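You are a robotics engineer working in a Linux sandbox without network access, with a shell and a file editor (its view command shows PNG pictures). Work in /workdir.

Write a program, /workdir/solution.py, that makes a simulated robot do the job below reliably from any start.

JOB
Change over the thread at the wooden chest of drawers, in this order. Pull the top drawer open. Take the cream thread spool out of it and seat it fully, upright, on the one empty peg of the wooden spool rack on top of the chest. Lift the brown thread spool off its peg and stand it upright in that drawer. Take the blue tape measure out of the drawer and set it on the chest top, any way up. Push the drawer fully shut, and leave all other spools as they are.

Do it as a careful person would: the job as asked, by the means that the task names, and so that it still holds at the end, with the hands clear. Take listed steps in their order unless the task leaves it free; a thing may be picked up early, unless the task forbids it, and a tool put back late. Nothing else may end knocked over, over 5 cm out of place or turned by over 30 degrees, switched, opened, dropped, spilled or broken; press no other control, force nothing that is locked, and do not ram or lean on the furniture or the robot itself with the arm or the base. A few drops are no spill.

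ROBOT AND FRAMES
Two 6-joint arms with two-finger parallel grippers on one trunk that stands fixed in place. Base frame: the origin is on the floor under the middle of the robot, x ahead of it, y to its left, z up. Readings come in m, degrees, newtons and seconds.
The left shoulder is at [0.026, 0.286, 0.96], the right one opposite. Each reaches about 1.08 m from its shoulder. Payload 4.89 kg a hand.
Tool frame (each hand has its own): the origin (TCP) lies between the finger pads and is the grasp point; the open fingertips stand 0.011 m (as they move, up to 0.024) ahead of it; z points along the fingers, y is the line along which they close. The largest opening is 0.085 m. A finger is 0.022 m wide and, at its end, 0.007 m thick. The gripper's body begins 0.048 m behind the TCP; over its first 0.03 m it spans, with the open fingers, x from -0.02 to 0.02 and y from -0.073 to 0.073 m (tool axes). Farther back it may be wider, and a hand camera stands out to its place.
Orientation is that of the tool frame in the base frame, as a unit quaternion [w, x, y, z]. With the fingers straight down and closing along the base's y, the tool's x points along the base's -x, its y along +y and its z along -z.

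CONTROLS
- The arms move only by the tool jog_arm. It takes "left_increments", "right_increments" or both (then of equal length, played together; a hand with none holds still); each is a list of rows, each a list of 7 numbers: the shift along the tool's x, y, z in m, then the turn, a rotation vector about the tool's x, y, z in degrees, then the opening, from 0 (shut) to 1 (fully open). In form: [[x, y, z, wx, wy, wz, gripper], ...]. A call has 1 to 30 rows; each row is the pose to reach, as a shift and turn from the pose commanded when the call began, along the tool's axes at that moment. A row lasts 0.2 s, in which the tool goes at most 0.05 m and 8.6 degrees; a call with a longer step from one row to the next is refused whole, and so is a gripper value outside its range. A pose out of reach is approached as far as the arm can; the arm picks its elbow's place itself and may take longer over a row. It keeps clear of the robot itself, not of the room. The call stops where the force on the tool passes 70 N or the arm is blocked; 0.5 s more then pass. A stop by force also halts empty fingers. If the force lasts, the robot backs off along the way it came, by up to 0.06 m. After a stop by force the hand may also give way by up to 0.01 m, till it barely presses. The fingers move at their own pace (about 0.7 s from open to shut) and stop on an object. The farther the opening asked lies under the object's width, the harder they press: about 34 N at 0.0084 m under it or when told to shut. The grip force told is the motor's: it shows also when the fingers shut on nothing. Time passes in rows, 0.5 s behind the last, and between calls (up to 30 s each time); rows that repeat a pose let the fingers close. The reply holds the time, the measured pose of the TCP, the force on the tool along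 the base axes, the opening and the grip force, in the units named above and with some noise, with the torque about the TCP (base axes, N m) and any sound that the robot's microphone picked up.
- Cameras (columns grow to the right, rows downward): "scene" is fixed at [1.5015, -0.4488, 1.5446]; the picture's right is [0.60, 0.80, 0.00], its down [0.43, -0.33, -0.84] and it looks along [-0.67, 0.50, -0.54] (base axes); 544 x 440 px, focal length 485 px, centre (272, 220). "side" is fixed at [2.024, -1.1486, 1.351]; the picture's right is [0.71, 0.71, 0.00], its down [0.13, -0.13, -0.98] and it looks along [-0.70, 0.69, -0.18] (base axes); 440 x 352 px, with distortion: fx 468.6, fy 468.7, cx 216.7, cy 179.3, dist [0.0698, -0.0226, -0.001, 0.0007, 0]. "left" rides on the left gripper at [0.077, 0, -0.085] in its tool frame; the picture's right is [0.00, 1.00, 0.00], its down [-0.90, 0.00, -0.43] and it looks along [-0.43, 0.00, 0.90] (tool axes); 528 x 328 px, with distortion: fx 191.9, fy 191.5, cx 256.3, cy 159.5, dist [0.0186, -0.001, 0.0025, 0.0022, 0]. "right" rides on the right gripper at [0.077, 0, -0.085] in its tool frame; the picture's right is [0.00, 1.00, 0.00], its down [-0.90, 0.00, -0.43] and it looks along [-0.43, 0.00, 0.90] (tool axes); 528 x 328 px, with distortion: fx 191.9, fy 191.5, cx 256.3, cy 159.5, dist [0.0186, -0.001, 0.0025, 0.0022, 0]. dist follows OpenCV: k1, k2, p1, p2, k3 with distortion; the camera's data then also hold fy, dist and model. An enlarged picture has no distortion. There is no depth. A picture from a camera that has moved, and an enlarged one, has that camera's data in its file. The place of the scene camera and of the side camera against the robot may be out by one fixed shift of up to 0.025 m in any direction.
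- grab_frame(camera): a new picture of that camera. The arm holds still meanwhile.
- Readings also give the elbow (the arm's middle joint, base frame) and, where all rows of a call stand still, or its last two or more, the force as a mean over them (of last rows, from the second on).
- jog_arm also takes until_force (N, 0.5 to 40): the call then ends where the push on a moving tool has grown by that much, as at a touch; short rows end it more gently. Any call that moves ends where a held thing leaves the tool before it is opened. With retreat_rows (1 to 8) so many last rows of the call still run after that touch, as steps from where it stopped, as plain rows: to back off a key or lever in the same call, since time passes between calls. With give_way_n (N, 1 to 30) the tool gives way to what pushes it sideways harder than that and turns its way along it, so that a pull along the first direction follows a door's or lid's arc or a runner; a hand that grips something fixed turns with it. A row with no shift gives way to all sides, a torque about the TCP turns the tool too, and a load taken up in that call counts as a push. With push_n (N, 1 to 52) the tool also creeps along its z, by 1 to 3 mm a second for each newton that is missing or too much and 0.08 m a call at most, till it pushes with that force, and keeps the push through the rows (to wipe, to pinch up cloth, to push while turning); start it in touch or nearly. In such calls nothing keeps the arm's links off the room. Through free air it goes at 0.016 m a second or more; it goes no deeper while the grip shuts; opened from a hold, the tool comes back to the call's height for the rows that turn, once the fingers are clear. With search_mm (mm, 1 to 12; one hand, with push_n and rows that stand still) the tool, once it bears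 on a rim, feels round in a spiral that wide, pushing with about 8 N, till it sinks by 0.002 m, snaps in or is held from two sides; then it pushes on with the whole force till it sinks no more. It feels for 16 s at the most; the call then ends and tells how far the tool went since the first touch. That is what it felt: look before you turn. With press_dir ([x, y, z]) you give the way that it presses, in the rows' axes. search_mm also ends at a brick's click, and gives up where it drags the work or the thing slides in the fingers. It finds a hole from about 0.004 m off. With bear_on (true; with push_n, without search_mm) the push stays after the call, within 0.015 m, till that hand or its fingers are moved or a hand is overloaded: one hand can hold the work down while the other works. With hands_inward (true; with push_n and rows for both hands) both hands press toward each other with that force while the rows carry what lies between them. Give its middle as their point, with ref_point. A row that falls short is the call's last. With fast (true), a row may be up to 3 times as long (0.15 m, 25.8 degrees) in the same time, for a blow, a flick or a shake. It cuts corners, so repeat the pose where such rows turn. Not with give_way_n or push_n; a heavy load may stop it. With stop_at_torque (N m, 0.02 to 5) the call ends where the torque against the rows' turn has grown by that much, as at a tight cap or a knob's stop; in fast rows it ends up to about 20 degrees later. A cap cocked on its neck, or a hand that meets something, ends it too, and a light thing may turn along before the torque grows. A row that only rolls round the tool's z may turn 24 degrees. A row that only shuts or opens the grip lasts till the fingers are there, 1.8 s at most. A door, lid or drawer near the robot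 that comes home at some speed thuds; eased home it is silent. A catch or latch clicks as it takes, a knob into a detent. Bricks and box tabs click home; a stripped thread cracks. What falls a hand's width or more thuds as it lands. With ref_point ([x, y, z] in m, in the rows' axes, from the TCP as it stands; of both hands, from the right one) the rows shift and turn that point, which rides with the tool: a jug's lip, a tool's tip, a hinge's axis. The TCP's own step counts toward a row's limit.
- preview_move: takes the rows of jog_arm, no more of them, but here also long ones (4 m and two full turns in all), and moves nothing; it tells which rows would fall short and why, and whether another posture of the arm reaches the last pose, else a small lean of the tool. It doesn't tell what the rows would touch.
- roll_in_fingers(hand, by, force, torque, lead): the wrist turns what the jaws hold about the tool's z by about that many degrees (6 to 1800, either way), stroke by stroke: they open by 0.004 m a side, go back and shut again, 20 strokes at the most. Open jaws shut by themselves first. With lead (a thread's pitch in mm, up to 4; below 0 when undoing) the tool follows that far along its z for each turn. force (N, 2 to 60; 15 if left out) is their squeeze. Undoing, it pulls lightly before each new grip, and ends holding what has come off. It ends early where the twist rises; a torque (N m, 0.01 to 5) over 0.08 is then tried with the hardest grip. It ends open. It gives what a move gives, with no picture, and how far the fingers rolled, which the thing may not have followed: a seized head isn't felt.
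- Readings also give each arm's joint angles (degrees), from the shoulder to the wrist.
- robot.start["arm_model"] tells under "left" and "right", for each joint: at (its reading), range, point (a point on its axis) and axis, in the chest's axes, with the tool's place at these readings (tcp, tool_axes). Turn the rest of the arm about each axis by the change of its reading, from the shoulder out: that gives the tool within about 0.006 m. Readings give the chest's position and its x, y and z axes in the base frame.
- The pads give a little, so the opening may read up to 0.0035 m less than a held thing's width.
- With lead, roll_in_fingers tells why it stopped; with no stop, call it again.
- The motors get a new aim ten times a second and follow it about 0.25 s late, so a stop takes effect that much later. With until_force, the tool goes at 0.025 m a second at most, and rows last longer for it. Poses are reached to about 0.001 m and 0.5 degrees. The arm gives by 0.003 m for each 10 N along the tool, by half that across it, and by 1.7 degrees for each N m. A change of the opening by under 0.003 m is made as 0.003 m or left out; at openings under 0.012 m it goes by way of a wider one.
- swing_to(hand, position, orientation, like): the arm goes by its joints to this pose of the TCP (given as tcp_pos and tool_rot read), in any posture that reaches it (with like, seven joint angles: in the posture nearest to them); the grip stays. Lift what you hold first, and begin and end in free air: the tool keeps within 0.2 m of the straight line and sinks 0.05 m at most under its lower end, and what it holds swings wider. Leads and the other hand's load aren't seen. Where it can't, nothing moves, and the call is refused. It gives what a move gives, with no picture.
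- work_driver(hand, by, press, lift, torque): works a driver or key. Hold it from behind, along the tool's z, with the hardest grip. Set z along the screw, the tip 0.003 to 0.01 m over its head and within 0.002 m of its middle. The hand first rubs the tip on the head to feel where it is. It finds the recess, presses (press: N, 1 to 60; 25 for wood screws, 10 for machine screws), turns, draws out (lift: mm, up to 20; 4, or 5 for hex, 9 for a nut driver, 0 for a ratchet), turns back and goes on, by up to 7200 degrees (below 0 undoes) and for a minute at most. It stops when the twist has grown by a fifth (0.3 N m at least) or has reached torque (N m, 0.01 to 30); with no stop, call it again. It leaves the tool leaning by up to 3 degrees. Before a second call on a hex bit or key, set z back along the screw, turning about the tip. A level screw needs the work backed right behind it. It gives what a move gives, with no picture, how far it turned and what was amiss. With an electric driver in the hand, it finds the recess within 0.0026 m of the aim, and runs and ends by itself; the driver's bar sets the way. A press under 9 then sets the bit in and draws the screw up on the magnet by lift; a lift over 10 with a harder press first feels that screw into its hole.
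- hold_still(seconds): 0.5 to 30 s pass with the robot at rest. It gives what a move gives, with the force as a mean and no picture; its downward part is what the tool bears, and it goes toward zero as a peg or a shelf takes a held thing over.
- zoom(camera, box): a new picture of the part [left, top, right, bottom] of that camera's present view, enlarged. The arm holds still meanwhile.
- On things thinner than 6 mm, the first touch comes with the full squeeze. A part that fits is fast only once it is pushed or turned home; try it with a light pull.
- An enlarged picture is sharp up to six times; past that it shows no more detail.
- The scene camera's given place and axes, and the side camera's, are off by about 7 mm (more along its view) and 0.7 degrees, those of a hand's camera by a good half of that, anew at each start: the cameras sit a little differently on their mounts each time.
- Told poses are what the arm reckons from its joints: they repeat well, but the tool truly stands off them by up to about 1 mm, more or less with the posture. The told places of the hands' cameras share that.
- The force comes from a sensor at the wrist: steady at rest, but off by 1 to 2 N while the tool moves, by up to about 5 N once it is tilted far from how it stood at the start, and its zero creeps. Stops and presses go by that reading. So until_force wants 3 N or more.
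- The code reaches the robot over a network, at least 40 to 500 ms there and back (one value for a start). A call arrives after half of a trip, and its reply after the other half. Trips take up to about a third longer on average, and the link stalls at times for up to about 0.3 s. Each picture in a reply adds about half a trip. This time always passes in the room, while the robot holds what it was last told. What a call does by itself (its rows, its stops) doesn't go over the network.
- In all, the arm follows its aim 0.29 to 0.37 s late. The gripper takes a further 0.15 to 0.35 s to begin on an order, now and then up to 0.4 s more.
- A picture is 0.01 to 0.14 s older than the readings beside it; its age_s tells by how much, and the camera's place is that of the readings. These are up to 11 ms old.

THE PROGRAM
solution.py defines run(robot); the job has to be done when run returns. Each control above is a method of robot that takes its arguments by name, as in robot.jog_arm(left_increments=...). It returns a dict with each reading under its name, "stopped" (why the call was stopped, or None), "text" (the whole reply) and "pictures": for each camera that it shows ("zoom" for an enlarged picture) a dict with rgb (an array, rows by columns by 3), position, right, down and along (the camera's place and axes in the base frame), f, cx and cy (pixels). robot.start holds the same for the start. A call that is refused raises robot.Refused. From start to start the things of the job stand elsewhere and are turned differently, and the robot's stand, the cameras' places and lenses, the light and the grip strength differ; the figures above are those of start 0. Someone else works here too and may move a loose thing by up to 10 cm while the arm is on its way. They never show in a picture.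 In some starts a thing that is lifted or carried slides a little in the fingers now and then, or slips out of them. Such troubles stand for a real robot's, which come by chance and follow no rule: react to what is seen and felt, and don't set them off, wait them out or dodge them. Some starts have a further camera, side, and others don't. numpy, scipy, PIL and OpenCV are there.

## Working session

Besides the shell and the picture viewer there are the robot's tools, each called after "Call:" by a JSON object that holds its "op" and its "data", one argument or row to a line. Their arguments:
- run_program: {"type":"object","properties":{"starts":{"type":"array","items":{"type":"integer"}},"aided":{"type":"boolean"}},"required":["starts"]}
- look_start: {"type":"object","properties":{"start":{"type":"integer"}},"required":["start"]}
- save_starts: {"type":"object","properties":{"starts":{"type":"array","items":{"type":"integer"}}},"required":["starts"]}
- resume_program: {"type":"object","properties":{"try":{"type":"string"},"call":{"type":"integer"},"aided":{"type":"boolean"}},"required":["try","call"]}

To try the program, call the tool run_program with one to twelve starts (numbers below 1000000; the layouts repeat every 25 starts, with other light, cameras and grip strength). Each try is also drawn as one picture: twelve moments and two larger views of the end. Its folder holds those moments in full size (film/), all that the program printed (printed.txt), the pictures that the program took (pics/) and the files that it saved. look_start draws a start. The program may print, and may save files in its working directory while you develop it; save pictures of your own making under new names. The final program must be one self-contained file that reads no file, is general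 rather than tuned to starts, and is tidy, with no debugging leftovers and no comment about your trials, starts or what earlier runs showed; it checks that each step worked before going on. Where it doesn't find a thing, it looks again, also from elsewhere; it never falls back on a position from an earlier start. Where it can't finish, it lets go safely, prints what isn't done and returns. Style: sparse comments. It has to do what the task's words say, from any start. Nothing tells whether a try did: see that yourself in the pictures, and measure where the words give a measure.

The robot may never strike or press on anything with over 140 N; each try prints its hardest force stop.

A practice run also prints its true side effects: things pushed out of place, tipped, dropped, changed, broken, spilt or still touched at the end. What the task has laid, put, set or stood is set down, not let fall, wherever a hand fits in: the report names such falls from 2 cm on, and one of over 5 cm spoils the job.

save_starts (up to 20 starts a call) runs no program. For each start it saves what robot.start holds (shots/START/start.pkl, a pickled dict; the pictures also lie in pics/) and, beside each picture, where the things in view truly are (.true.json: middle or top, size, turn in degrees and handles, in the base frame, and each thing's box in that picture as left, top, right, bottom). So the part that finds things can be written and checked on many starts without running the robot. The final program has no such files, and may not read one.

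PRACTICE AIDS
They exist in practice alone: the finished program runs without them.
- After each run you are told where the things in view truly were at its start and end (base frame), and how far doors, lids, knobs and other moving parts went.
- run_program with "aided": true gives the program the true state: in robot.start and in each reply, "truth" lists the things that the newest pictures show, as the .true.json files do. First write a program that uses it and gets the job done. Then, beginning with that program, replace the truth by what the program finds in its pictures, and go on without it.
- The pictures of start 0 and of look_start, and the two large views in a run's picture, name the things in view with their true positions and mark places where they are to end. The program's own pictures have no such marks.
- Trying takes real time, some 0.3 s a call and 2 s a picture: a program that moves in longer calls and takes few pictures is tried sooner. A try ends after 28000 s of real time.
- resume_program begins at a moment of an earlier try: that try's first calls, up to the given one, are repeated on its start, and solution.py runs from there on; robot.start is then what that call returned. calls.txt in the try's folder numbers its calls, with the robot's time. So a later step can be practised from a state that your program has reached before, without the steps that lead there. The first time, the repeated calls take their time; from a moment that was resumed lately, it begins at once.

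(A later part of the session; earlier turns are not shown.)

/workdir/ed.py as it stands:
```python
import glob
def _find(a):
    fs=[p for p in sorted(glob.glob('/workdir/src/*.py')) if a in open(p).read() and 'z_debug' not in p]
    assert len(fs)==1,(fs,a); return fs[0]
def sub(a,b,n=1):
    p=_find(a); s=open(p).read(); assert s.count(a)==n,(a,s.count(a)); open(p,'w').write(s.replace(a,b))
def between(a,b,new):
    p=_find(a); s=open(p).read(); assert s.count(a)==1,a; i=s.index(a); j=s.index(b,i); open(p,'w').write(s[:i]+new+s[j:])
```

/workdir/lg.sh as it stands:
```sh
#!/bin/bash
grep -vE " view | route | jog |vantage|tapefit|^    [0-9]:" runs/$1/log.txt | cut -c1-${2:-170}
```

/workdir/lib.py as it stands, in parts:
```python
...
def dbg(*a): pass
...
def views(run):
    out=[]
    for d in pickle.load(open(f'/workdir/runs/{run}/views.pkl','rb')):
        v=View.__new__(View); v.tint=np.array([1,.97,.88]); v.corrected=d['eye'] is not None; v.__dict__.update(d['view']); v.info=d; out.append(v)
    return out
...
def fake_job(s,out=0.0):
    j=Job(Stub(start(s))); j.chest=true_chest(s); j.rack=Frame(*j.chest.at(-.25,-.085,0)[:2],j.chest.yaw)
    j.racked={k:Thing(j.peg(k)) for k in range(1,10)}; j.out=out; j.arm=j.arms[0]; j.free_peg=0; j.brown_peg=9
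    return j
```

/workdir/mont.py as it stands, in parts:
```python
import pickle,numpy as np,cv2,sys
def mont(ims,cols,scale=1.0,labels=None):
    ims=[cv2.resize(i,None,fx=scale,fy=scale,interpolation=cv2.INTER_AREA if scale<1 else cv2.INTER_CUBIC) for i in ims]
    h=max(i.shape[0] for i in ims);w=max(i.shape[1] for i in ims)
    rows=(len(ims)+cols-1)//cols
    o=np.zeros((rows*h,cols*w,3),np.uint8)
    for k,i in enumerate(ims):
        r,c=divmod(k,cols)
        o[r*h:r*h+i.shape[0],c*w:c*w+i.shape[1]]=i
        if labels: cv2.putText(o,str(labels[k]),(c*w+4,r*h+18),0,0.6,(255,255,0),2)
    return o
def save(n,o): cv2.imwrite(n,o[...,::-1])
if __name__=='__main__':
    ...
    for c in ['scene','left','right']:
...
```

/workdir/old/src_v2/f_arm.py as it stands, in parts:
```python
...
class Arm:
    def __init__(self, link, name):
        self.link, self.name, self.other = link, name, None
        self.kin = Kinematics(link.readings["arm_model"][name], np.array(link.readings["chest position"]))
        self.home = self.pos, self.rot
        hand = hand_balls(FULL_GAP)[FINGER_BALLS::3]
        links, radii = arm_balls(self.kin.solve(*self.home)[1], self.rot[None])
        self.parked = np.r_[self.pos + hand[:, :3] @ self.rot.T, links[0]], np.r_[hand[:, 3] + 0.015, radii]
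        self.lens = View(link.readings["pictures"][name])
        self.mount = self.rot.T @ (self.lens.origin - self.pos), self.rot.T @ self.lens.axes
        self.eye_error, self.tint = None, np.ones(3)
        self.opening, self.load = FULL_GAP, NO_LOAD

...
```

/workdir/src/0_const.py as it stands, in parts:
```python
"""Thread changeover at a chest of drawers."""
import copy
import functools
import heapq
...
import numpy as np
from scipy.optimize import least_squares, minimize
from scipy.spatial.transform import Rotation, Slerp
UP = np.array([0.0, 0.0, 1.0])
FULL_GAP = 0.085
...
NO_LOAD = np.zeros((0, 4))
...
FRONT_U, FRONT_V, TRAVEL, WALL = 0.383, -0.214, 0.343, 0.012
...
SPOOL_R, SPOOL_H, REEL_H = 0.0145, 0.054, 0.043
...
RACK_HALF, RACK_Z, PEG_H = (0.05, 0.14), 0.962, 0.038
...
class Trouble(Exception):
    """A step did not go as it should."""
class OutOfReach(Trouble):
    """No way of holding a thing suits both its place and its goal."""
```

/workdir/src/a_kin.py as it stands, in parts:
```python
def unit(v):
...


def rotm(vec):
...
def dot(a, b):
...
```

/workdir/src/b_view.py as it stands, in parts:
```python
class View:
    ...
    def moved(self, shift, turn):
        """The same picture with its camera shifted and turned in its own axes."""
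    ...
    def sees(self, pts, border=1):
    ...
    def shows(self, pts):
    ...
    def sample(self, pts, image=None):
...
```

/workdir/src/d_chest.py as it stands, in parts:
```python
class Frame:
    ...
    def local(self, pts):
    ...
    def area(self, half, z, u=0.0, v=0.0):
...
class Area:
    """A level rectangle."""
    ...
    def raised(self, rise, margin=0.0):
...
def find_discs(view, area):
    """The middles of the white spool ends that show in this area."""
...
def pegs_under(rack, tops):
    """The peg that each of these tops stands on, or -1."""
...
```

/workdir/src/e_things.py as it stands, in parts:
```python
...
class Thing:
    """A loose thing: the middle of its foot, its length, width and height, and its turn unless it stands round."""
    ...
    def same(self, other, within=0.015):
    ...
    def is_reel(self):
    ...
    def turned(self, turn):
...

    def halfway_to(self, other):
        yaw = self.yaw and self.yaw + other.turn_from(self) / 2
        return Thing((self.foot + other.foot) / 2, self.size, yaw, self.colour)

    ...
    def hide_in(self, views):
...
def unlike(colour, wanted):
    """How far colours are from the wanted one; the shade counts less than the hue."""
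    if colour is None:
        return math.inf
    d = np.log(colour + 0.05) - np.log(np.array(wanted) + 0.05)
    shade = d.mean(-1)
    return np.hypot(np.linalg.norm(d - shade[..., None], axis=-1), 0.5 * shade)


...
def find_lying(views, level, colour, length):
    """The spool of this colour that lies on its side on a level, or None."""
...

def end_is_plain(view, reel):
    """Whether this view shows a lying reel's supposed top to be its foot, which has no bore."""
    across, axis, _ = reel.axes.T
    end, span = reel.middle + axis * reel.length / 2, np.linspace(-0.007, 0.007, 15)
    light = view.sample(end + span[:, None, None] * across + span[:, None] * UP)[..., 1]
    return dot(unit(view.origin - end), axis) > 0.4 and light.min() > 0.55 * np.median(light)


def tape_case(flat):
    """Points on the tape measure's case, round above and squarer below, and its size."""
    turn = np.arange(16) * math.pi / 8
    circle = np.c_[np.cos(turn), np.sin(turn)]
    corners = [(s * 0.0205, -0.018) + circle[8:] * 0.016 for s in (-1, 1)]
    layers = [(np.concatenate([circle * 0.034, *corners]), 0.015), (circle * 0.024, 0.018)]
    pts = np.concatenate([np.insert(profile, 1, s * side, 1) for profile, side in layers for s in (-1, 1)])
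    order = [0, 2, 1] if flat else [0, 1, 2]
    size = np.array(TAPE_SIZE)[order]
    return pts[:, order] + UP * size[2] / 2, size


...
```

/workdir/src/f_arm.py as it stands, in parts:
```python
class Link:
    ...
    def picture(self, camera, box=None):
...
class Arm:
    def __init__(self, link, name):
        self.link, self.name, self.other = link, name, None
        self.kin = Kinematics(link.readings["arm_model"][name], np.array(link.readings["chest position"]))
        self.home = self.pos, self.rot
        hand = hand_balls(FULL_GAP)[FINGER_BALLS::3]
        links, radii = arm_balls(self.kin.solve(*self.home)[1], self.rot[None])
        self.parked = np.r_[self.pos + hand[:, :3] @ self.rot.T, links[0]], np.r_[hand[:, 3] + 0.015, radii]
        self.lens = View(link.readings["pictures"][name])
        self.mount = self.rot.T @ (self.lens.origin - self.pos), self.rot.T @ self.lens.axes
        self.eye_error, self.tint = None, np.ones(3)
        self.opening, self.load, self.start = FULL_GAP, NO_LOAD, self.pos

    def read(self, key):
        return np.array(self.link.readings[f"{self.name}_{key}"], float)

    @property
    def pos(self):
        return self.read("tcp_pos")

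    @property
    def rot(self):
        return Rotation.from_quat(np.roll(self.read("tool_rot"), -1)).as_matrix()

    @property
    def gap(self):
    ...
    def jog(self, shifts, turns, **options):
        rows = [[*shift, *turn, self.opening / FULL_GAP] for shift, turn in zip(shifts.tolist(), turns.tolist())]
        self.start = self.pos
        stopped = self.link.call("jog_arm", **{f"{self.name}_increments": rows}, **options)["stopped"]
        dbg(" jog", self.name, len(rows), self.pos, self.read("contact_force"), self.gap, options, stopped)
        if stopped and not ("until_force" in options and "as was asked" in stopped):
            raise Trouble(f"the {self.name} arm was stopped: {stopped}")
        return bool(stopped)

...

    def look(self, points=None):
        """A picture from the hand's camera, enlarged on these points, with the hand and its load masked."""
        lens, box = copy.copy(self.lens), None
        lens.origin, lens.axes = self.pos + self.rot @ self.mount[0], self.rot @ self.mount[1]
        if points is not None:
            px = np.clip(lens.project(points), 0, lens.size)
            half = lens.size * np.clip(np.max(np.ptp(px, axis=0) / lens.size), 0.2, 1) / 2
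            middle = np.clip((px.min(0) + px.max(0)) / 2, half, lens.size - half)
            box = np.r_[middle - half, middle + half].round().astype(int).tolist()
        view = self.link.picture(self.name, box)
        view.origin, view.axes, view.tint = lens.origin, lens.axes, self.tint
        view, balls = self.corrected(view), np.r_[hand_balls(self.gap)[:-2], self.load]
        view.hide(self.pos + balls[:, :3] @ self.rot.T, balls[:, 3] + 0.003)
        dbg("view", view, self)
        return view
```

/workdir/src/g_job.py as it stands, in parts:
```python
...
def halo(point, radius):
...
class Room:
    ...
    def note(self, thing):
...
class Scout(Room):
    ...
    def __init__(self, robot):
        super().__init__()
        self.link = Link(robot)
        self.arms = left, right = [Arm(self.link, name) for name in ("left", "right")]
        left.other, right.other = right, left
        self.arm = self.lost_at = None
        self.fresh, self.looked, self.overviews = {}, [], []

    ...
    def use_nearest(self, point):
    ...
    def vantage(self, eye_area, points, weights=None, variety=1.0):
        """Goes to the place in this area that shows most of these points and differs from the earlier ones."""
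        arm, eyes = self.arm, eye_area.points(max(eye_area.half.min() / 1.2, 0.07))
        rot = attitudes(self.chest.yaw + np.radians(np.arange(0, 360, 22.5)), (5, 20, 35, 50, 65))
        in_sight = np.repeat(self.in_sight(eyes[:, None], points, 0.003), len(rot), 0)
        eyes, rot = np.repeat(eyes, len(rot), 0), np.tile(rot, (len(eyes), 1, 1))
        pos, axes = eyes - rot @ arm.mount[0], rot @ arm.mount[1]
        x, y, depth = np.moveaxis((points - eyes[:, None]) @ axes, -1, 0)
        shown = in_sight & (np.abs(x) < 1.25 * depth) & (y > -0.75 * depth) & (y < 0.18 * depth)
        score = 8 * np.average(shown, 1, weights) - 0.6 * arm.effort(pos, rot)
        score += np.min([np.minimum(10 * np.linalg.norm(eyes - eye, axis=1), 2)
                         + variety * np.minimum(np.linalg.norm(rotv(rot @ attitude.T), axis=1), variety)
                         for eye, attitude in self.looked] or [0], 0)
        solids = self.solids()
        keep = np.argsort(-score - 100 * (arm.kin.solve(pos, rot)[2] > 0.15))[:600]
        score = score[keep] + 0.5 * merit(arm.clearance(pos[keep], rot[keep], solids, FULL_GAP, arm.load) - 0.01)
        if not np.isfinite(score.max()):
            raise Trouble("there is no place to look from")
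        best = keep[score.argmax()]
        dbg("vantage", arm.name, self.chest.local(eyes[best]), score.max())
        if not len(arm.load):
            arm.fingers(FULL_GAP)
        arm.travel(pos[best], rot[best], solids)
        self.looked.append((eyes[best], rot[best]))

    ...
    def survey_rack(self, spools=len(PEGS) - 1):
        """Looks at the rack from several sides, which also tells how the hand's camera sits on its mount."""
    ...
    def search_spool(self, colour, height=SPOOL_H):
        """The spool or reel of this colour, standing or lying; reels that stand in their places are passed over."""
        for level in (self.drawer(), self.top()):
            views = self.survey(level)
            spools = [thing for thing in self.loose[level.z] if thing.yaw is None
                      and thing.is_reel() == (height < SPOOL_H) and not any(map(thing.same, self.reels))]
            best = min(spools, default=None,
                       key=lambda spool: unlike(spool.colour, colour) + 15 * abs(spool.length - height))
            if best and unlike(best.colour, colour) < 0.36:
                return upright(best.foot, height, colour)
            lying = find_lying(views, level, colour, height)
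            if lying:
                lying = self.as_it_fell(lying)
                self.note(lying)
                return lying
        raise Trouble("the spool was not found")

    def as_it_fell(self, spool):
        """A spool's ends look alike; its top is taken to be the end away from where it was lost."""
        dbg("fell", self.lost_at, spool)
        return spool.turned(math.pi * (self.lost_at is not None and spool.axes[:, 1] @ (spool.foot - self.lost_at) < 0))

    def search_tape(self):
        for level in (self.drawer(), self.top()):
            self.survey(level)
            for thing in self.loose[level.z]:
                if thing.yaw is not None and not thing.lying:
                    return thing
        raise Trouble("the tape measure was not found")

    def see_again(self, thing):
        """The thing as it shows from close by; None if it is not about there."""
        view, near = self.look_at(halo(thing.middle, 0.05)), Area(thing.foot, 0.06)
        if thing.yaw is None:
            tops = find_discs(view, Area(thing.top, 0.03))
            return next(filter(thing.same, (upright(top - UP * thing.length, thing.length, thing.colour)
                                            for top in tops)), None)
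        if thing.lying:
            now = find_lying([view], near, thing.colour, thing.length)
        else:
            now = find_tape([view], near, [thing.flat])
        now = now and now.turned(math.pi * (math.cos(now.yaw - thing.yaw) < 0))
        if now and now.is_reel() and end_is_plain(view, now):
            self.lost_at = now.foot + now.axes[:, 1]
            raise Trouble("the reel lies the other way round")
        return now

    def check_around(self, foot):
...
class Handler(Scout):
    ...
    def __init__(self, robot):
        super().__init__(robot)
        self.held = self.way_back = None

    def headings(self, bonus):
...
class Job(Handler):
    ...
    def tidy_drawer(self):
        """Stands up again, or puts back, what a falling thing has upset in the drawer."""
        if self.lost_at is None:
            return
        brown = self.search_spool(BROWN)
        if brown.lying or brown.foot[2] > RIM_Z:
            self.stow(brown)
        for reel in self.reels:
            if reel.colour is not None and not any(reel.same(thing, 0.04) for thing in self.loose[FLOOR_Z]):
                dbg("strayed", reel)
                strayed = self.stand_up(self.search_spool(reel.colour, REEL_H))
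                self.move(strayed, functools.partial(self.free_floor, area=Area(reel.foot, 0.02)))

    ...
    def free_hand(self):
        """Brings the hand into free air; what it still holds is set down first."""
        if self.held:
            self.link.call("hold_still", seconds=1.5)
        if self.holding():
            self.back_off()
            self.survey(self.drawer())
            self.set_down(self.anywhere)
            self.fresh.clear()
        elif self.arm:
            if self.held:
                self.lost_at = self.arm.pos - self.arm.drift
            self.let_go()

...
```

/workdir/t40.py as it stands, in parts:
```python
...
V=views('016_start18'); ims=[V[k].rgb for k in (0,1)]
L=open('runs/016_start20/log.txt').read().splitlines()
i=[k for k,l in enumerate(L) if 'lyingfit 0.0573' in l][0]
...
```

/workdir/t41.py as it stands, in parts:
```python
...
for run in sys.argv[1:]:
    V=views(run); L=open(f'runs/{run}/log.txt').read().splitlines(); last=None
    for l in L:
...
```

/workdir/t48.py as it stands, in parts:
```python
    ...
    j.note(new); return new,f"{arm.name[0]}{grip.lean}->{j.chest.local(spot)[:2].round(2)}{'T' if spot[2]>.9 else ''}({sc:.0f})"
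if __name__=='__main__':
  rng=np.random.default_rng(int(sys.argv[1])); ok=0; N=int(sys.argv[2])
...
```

```bash
cd /workdir && sed -i 's/d = np.log(colour + 0.05) - np.log(np.array(wanted) + 0.05)/d = np.log(np.add(colour, 0.05)) - np.log(np.add(wanted, 0.05))/' src/e_things.py && cat > t50.py <<'E'
from lib import *
V=views('017_start1')[-9:]; j=fake_job(1)
RT=.0135
def unwrap(v,mid,axis,ref,step=.00025):
    side=np.cross(axis,ref); n=round(2*math.pi*RT/step); th=np.arange(n)*2*math.pi/n; z=np.arange(-.021,.021,step)
    nrm=np.cos(th)[:,None]*ref+np.sin(th)[:,None]*side
    P=mid+RT*nrm[None]+z[::-1,None,None]*axis
    facing=dot(unit(v.origin-P),nrm[None])
    g=np.log(cv2.GaussianBlur(v.rgb.astype(np.float32).sum(2),(0,0),.8)+10)
    f=v.sample(P,g); w=((facing>.35)&v.sees(P)).astype(np.float32)
    def blur(s):
        B=lambda a: cv2.GaussianBlur(np.tile(a,3),(0,0),s/step)[:,n:2*n]
        return B(f*w)/(B(w)+1e-6)
    d=(blur(.0003)-blur(.0015))
    d=d-(d*w).sum(0)/(w.sum(0)+1e-6)
    return d*w,w
U=[]
for k,peg in ((0,5),(1,5),(3,6),(4,6),(6,9),(7,9)):
    v=V[k]; top=find_discs(V[k//3*3+2],Area(j.peg(peg)+UP*SPOOL_H,.02))[0]
    U.append(unwrap(v,top-UP*.027,UP,j.chest.axes[:,0])); print(U[-1][0][U[-1][1]>0].std())
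def match(a,b):
    F=lambda x: np.fft.rfft2(x,(x.shape[0]+30,x.shape[1])); C=lambda x,y: np.fft.irfft2(F(x)*np.conj(F(y)),(x.shape[0]+30,x.shape[1]))
    n=C(a[1],b[1]); r=C(a[0],b[0])/np.sqrt(np.maximum(C(a[0]**2,b[1])*C(a[1],b[0]**2),1e-12)); z=np.where(n>2000,r*np.sqrt(np.maximum(n,0)/30),0)
    rows=np.r_[-12:13]; z,r=z[rows],r[rows]; i=np.unravel_index(z.argmax(),z.shape); return round(z[i],1),round(r[i],2),rows[i[0]],round(i[1]*360/z.shape[1])
for a,b in ((0,1),(2,3),(4,5),(0,2),(0,4),(2,4)):
    print(a,b,match(U[a],U[b]),match(U[a],[x[::-1,::-1] for x in U[b]]))
save('v/a.png',mont([np.repeat(np.clip(128+u[0]*4000,0,255).astype(np.uint8)[...,None],3,2) for u in U],2,2))
E
python3 t50.py
```

```text
0.022151325
0.016349941
0.013629717
0.012900052
0.01978831
0.019363157
0 1 (np.float32(16.1), np.float32(0.65), np.int64(0), 1) (np.float32(2.6), np.float32(0.11), np.int64(-8), 170)
2 3 (np.float32(16.9), np.float32(0.73), np.int64(-1), 359) (np.float32(3.4), np.float32(0.16), np.int64(3), 303)
4 5 (np.float32(4.1), np.float32(0.2), np.int64(-1), 0) (np.float32(2.4), np.float32(0.17), np.int64(-4), 339)
0 2 (np.float32(5.7), np.float32(0.42), np.int64(2), 4) (np.float32(2.0), np.float32(0.11), np.int64(12), 298)
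0 4 (np.float32(3.2), np.float32(0.23), np.int64(-2), 1) (np.float32(2.0), np.float32(0.1), np.int64(-9), 269)
2 4 (np.float32(5.1), np.float32(0.25), np.int64(-3), 359) (np.float32(2.5), np.float32(0.18), np.int64(7), 256)
```

View /workdir/v/a.png

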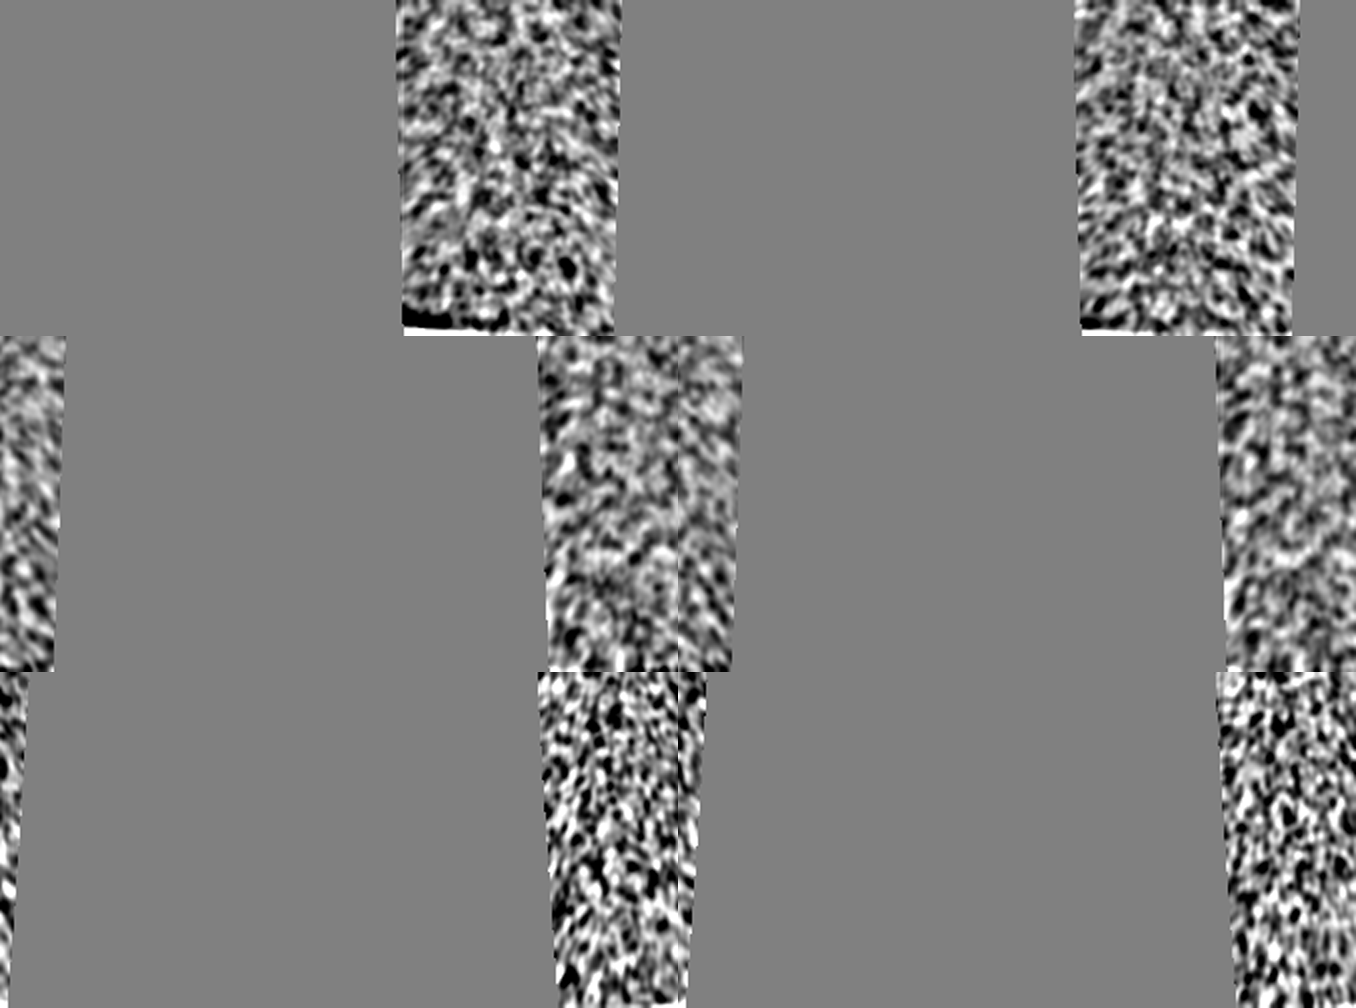

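```bash
cd /workdir && cat > t51.py <<'E'
from lib import *
import re,sys
RT=.0135
def grain(view,middle,axis,ref,step=.0004,lo=.0004,hi=.002):
    n=round(2*math.pi*RT/step); th=np.arange(n)*2*math.pi/n
    out=np.cos(th)[:,None]*ref+np.sin(th)[:,None]*np.cross(axis,ref)
    P=middle+RT*out+np.arange(-50,51)[:,None,None]*step*axis
    px=np.linalg.norm(view.origin-middle)/view.focal[0]
    rgb=view.sample(P,cv2.GaussianBlur(view.rgb.astype(np.float32),(0,0),max(.5*step/px,.3)))
    facing=dot(unit(view.origin-P),out); ok=(facing>.25)&view.shows(P)
    if ok.sum()<500: return np.zeros((2,)+ok.shape)
    ok&=unlike(rgb/255,np.median(rgb[ok],0)/255)<.2
    w=cv2.erode(ok.astype(np.float32),np.ones((5,5))); f=np.log(rgb.sum(2)+10)
    B=lambda a,s: cv2.GaussianBlur(np.tile(a,3),(0,0),s/step)[:,n:2*n]
    blur=lambda s: B(f*w,s)/(B(w,s)+1e-6)
    d=blur(lo)-blur(hi); d-=(d*w).sum(0)/(w.sum(0)+1e-6)
    if w.sum()<300: return np.zeros((2,)+ok.shape)
    d-=((d*w).sum(1)/(w.sum(1)+1e-6))[:,None]
    s=1.5*np.median(np.abs(d[w>0])); w=w*facing*rgb.mean(2)/255/px*.0003
    return np.array([np.clip(d,-2.5*s,2.5*s)*w,w])
def match(a,b,sh=8):
    S=(a.shape[1]+20,a.shape[2]); F=lambda x: np.fft.rfft2(x,S); C=lambda x,y: np.fft.irfft2(F(x)*np.conj(F(y)),S)
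    z=C(a[0],b[0])/np.sqrt(np.maximum(C(a[0]**2,b[0]**2),0)+1e-3*C(a[0]**2,b[0]**2).max())/5
    rows=np.r_[-sh:sh+1]; z=z[rows]; i=np.unravel_index(z.argmax(),z.shape); return round(float(z[i]),1),int(rows[i[0]]),round(i[1]*360/z.shape[1])
def norm(g): return np.array([g[0]/(g[1]+.3*g[1].max()),g[1]])
def rack_ref(run,s,**k):
    V=views(run); L=open(f'runs/{run}/log.txt').read().splitlines(); j=fake_job(s); tot=0; n=0; eye={}
    for v in V:
        if v.info['eye'] is not None: eye[v.info['arm']]=v.info['eye']
    for v in V:
        if 400<v.focal[0]<620 and abs(v.origin[2]-1.262)<.02:
            if not v.corrected: e=eye[v.info['arm']]; v=v.moved(e[:3],e[3:])
            t=find_discs(v,j.rack.area(np.add(RACK_HALF,.02),RACK_Z+SPOOL_H)); p=pegs_under(j.rack,t)
            if len(t)<7: continue
            n+=1
            for top,peg in zip(t,p):
                if peg>0: tot=tot+grain(v,top-UP*.027,UP,j.rack.axes[:,0],**k)
    return norm(tot),n
if __name__=='__main__':
  refs=[]
  for run,s,res in (('016_start20',20,'right'),('020_start26',26,'wrong'),('020_start30',30,'wrong'),('020_start31',31,'wrong')):
    ref,n=rack_ref(run,s); refs.append(ref); print(run,res,n,[match(ref,r) for r in refs[:-1]])
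    V=views(run)
    for l in open(f'runs/{run}/log.txt'):
        if ' view ' in l: last=int(l.split(' view ')[1].split()[0])
        if (' again ' in l or ' placed ' in l) and 'c[0.' in l and 'yaw' in l and 'None' not in l:
            t=l.split('T([')[-1]; p=np.array(t.split(']')[0].split(),float); yaw=math.radians(float(re.search(r'yaw([-\d.]+)',t)[1]))
            ax=rotm(UP*yaw)[:,1]
            print('  ',last,round(V[last].focal[0]),l[12:22],[match(ref,norm(grain(V[last],p+UP*SPOOL_R,sg*ax,UP))) for sg in (1,-1)])
  save('v/a.png',mont([np.repeat(np.clip(128+r[0]/r[0].std()*40,0,255).astype(np.uint8)[...,None],3,2) for r in refs],2,3))
E
python3 t51.py
```

```text
016_start20 right 13 []
   60 595 ] again T( [(2.2, -2, 233), (3.4, 5, 200)]
   63 529 ] placed T [(2.7, -5, 228), (7.4, 0, 205)]
   76 520 ] again T( [(7.4, 0, 197), (2.4, -2, 51)]
   79 481 ] placed T [(7.8, -1, 197), (2.9, 0, 265)]
   80 386 ] again T( [(6.7, 1, 205), (2.6, -5, 229)]
020_start26 wrong 7 [(10.7, 0, 0)]
   42 369 ] again T( [(2.5, -7, 34), (2.4, -8, 358)]
   44 599 ] placed T [(2.0, 0, 273), (2.1, 6, 346)]
   45 471 ] again T( [(2.0, 8, 168), (2.3, -3, 22)]
020_start30 wrong 7 [(10.3, 0, 0), (9.7, 0, 0)]
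020_start31 wrong 7 [(11.2, 0, 0), (9.6, 0, 0), (9.6, 0, 0)]
   32 516  again T([ [(2.4, 7, 239), (2.3, 1, 292)]
   35 609 ] placed T [(2.4, -1, 323), (2.3, 5, 204)]
   36 474 ] again T( [(2.5, 2, 324), (2.5, -8, 324)]
```

View /workdir/v/a.png

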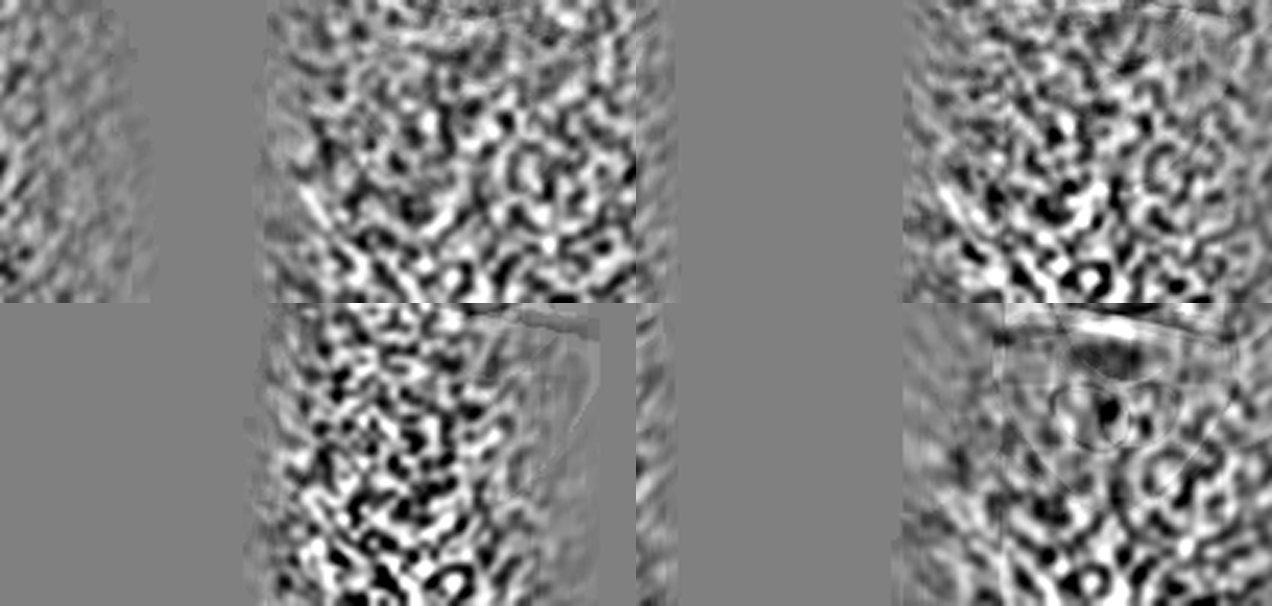

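```bash
cd /workdir && ./lg.sh 020_start30 150 | sed -n '/INJECTED/,$p' | head -16; ./lg.sh 020_start25 170 | sed -n '/INJECTED/,$p' | head -16; cat > e3.py <<'E'
from ed import *
sub('from scipy.optimize import','from scipy.ndimage import gaussian_filter, minimum_filter\nfrom scipy.optimize import')
between('def end_is_plain(','def tape_case','''def thread_grain(view, middle, axis, start):
    """The fine mottling of a spool's thread, unrolled about its axis and weighted by how well it shows."""
    turn, modes = np.linspace(0, 2 * math.pi, 212, endpoint=False), ("nearest", "wrap")
    outward = np.outer(np.cos(turn), start) + np.outer(np.sin(turn), np.cross(axis, start))
    pts = middle + (SPOOL_R - 0.001) * outward + np.linspace(-0.02, 0.02, 101)[:, None, None] * axis
    rgb = view.sample(pts, cv2.GaussianBlur(view.rgb.astype(np.float32), (0, 0), 0.7)) / 255
    facing = dot(unit(view.origin - pts), outward)
    shown = (facing > 0.25) & view.shows(pts)
    if shown.any():
        shown = minimum_filter(shown & (unlike(rgb, np.median(rgb[shown], 0)) < 0.25), 5, mode=modes)
    light = np.log(rgb.sum(2) + 0.04) * shown
    fine, coarse = (gaussian_filter(light, sigma, mode=modes) / (gaussian_filter(1.0 * shown, sigma, mode=modes) + 1e-6)
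                    for sigma in (1, 5))
    grain = (fine - coarse) * shown
    for way in (0, 1):
        grain -= shown * grain.sum(way, keepdims=True) / (shown.sum(way, keepdims=True) + 1e-6)
    return np.clip(grain, -0.03, 0.03) * facing * rgb.mean(2)


def likeness(grain, other):
    """How far beyond chance two grains agree, at the turn where they agree best."""
    def correlation(a, b):
        return np.fft.irfft2(np.fft.rfft2(a) * np.fft.rfft2(b).conj(), a.shape)[np.arange(-8, 9)]

    scatter = np.abs(correlation(grain ** 2, other ** 2))
    return max(np.max(correlation(grain, other) / np.sqrt(scatter + 0.001 * scatter.max() + 1e-20)) / 5 - 2.5, 0)


def top_evidence(view, spool, grain):
    """How plainly a view shows that a lying spool's top is the end that it is taken to be.

    A reel has a bore in its top alone. A spool's ends are alike, but its grain matches the given one only one way up.
    """
    across, axis, _ = spool.axes.T
    if not spool.is_reel():
        return likeness(thread_grain(view, spool.middle, axis, UP), grain)
    end, span = spool.middle + axis * spool.length / 2, np.linspace(-0.007, 0.007, 15)
    light = view.sample(end + span[:, None, None] * across + span[:, None] * UP)[..., 1]
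    return 30 * max(dot(unit(view.origin - end), axis) - 0.15, 0) * (0.55 - light.min() / np.median(light))


''')
sub('''        if now and now.is_reel() and end_is_plain(view, now):
            self.lost_at = now.foot + now.axes[:, 1]
            raise Trouble("the reel lies the other way round")
        return now
''','')
sub('''        now = now and now.turned(math.pi * (math.cos(now.yaw - thing.yaw) < 0))
''','''        return now and now.turned_like(thing)
''')
sub('''    def halfway_to(self, other):''','''    def turned_like(self, other):
        return self.turned(math.pi * (math.cos(self.yaw - other.yaw) < 0))

    def halfway_to(self, other):''')
sub('''                lying = self.as_it_fell(lying)
                self.note(lying)
                return lying
''','''                self.note(lying)
                return self.tell_ends(lying)
''')
between('    def as_it_fell(self, spool):','    def search_tape','''    def rack_grain(self):
        """The grain of the thread on the rack's spools, all the way round."""
        self.use_nearest(self.rack.origin)
        self.survey_rack()
        tops, grain = self.rack.area(RACK_HALF, RACK_Z + SPOOL_H), 0
        for u, v in ((-0.17, -0.13), (0.17, -0.13), (0.17, 0.13), (-0.17, 0.13)):
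            with contextlib.suppress(OutOfReach):
                self.vantage(self.rack.area(0.05, RACK_Z + 0.2, u, v), tops.points(0.05))
            view = self.arm.look(tops.raised(-0.02).points(1), shots=2)
            for top in sorted(find_discs(view, tops), key=lambda top: np.linalg.norm(top - view.origin)):
                spool = Thing(top - UP * SPOOL_H)
                if not spool.same(Thing(self.peg(self.free_peg))):
                    grain += thread_grain(view, spool.middle, UP, self.rack.axes[:, 0])
                spool.hide_in([view])
        return grain

    def tell_ends(self, spool):
        """A fallen spool, turned so that the end taken for its top is its top."""
        if self.grain is None and not spool.is_reel():
            self.grain = self.rack_grain()
        self.use_nearest(spool.foot)
        self.survey_rack()
        points, votes = halo(spool.middle, 0.022), 0
        for _ in range(5):
            self.vantage(Area(spool.foot + UP * 0.24, 0.13), points)
            view = self.arm.look(points, shots=4)
            seen = find_lying([view], Area(spool.foot, 0.02), spool.colour, spool.length)
            if spool.same(seen):
                seen = seen.turned_like(spool)
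                votes += top_evidence(view, seen, self.grain) - top_evidence(view, seen.turned(math.pi), self.grain)
            dbg("ends", spool, seen, votes)
            if abs(votes) > 1.5:
                break
        return spool.turned(math.pi * (votes < 0))

''')
sub('import copy\n','import contextlib\nimport copy\n')
sub('raise Trouble("there is no place to look from")','raise OutOfReach("there is no place to look from")')
sub('''    """No way of holding a thing suits both its place and its goal."""''','''    """No pose of the hand suits the purpose."""''')
sub('self.arm = self.lost_at = None','self.arm = self.grain = None')
sub('''            if self.held:
                self.lost_at = self.arm.pos - self.arm.drift
''','''            self.fallen |= self.held is not None
''')
sub('''        if self.lost_at is None:
''','''        if not self.fallen:
''')
sub('''        self.held = self.way_back = None
''','''        self.held, self.way_back, self.fallen = None, None, False
''')
between('''    @property
    def drift(self):''','''    @property
    def joints''','')
sub('''self.opening, self.load, self.start = FULL_GAP, NO_LOAD, self.pos''','''self.opening, self.load = FULL_GAP, NO_LOAD''')
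sub('''        self.start = self.pos
''','')
sub('''    def look(self, points=None):''','''    def look(self, points=None, shots=1):''')
sub('''        view = self.link.picture(self.name, box)
''','''        view, *more = (self.link.picture(self.name, box) for _ in range(shots))
        if more:
            view.rgb = np.mean([shot.rgb for shot in (view, *more)], 0, np.float32)
''')
E
python3 e3.py; grep -n "lost_at\|drift" src/*.py; cat > t52.py <<'E'
from lib import *
for s in (0,5,19,1):
    j=fake_job(s,TRAVEL); j.use_nearest=None; j.arm=min(j.arms,key=lambda a:np.linalg.norm((a.kin.foot-j.rack.origin)[:2]))
    j.arm.fingers=lambda g:0
    def tr(p,r,s): print(j.arm.name,j.rack.local(p+r@j.arm.mount[0]).round(2),end=' ')
    j.arm.travel=tr
    tops=j.rack.area(RACK_HALF,RACK_Z+SPOOL_H)
    for u,v in ((-0.17, -0.13), (0.17, -0.13), (0.17, 0.13), (-0.17, 0.13)):
        try: j.vantage(j.rack.area(.05,RACK_Z+.2,u,v),tops.points(.05))
        except Trouble as e: print('no',end=' ')
    print()
E
python3 t52.py
```

```text
[64 170 277] INJECTED drop [ 0.8963 -0.0951  0.87  ]
[64 170 277] TROUBLE injected drop
[72 183 300] rack F(0.7488,0.2116,0.04) [0.915  0.9112 0.8657] 
[75 187 307] hidden 0.0502 1.0000
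[78 191 313] hidden 0.0048 0.0837
[78 191 317] survey 
    T([ 0.8616 -0.1156  0.769 ],h0.0622,c[0.53 0.5  0.43])
    T([ 1.1795 -0.1044  0.769 ],h0.0611,c[0.57 0.37 0.43])
    T([ 0.9932 -0.1038  0.769 ],h0.0548,c[0.56 0.48 0.16])
    T([ 1.0873 -0.1041  0.769 ],h0.0578,c[0.15 0.33 0.33])
    T([ 0.7999 -0.1035  0.769 ],h0.0510,c[0.53 0.46 0.43])
    T([ 0.9001 -0.0971  0.769 ],h0.0533,c[0.23 0.18 0.24])
    T([ 0.7238 -0.0914  0.769 ],h0.0670,yaw164.7)
[78 191 321] plan -9.6905 right 5 [-0.0012  0.      0.0189] [ 0.0792  0.0363 -0.9962] False
[81 204 334] again T([ 0.8616 -0.1156  0.769 ],h0.0540,c[0.75 0.69 0.55]) T([ 0.8629 -0.1157  0.769 ],h0.0540,c[0.75 0.69 0.55])
[85 212 342] gripped 0.0290 [ 0.  -0.3  0.2] [-0.0006  0.0002  0.    ]
[101 249 397] INJECTED drop [ 0.8601 -0.091   0.875 ]
[101 249 397] TROUBLE injected drop
[110 267 421] rack F(0.7000,0.2102,0.02) [0.9344 0.94   0.8805] 
[113 271 426] hidden 0.0287 1.0000
[116 274 432] hidden 0.0144 0.1770
[119 278 438] hidden 0.0000 0.0574
[119 278 447] survey 
    T([ 0.6521 -0.1605  0.769 ],h0.0564,c[0.36 0.26 0.2 ])
    T([ 1.0523 -0.1079  0.769 ],h0.0447,c[0.16 0.28 0.28])
    T([ 0.7498 -0.1051  0.769 ],h0.0449,c[0.52 0.33 0.24])
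    T([ 1.1487 -0.1044  0.769 ],h0.0447,c[0.51 0.32 0.39])
    T([ 1.046  -0.0748  0.769 ],h0.0670,yaw181.6)
[119 278 449] TROUBLE it is out of the hands' reach
[125 292 466] rack F(0.7005,0.2101,0.02) [0.8569 0.8535 0.7917] 
[128 296 473] hidden 0.0598 1.0000
[131 298 477] hidden 0.0048 0.0957
left [-0.17 -0.08  1.16] left [ 0.12 -0.08  1.16] left [0.12 0.13 1.16] left [-0.17  0.08  1.16] 
left [-0.17 -0.08  1.16] left [ 0.12 -0.08  1.16] left [0.12 0.13 1.16] left [-0.17  0.08  1.16] 
left [-0.17 -0.08  1.16] left [ 0.12 -0.08  1.16] left [0.12 0.13 1.16] left [-0.17  0.08  1.16] 
left [-0.17 -0.18  1.16] left [ 0.12 -0.13  1.16] left [0.12 0.08 1.16] no 
```

```bash
cd /workdir; ls; wc -l src/*; cat build.py
```

```text
build.py
e1.py
e2.py
e3.py
ed.py
lg.sh
lib.py
mont.py
old
pics
runs
shots
solution.py
src
start0
summ.py
t1.py
t10.py
t11.py
t12.py
t13.py
t14.py
t15.py
t16.py
t17.py
t18.py
t19.py
t2.py
t20.py
t21.py
t22.py
t23.py
t24.py
t25.py
t26.py
t27.py
t28.py
t29.py
t3.py
t30.py
t31.py
t32.py
t33.py
t34.py
t35.py
t36.py
t37.py
t38.py
t39.py
t4.py
t40.py
t41.py
t42.py
t43.py
t44.py
t45.py
t46.py
t47.py
t48.py
t49.py
t5.py
t50.py
t51.py
t52.py
t6.py
t7.py
t8.py
t9.py
v
x1.py
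x2.py
   45 src/0_const.py
  102 src/a_kin.py
   66 src/b_view.py
   71 src/c_world.py
  223 src/d_chest.py
  360 src/e_things.py
  191 src/f_arm.py
  719 src/g_job.py
   57 src/z_debug.py
 1834 total
import sys,re,pickle,numpy as np
files=['0_const','a_kin','b_view','c_world','d_chest','e_things','f_arm','g_job']
s=''.join(open(f'/workdir/src/{f}.py').read() for f in files)
mode=sys.argv[1] if len(sys.argv)>1 else 'dev'
if mode=='final':
    s=re.sub(r'(?m)^ *dbg\(.*\n','',s)
else:
    F=[]
    for k,v in (eval(sys.argv[2]) if len(sys.argv)>2 else {}).items():
        st=pickle.load(open(f'/workdir/shots/{k}/start.pkl','rb'))
        F.append((list(map(float,[*st['left_tcp_pos'],*st['right_tcp_pos']])),v))
    assert len({tuple(f[0]) for f in F})==len(F),'keys clash'
    s+=f"\nFAULTS = {F}\n"+open('/workdir/src/z_debug.py').read()
compile(s,'solution','exec')
open('/workdir/solution.py','w').write(s); print(len(s.splitlines()),'lines')
```

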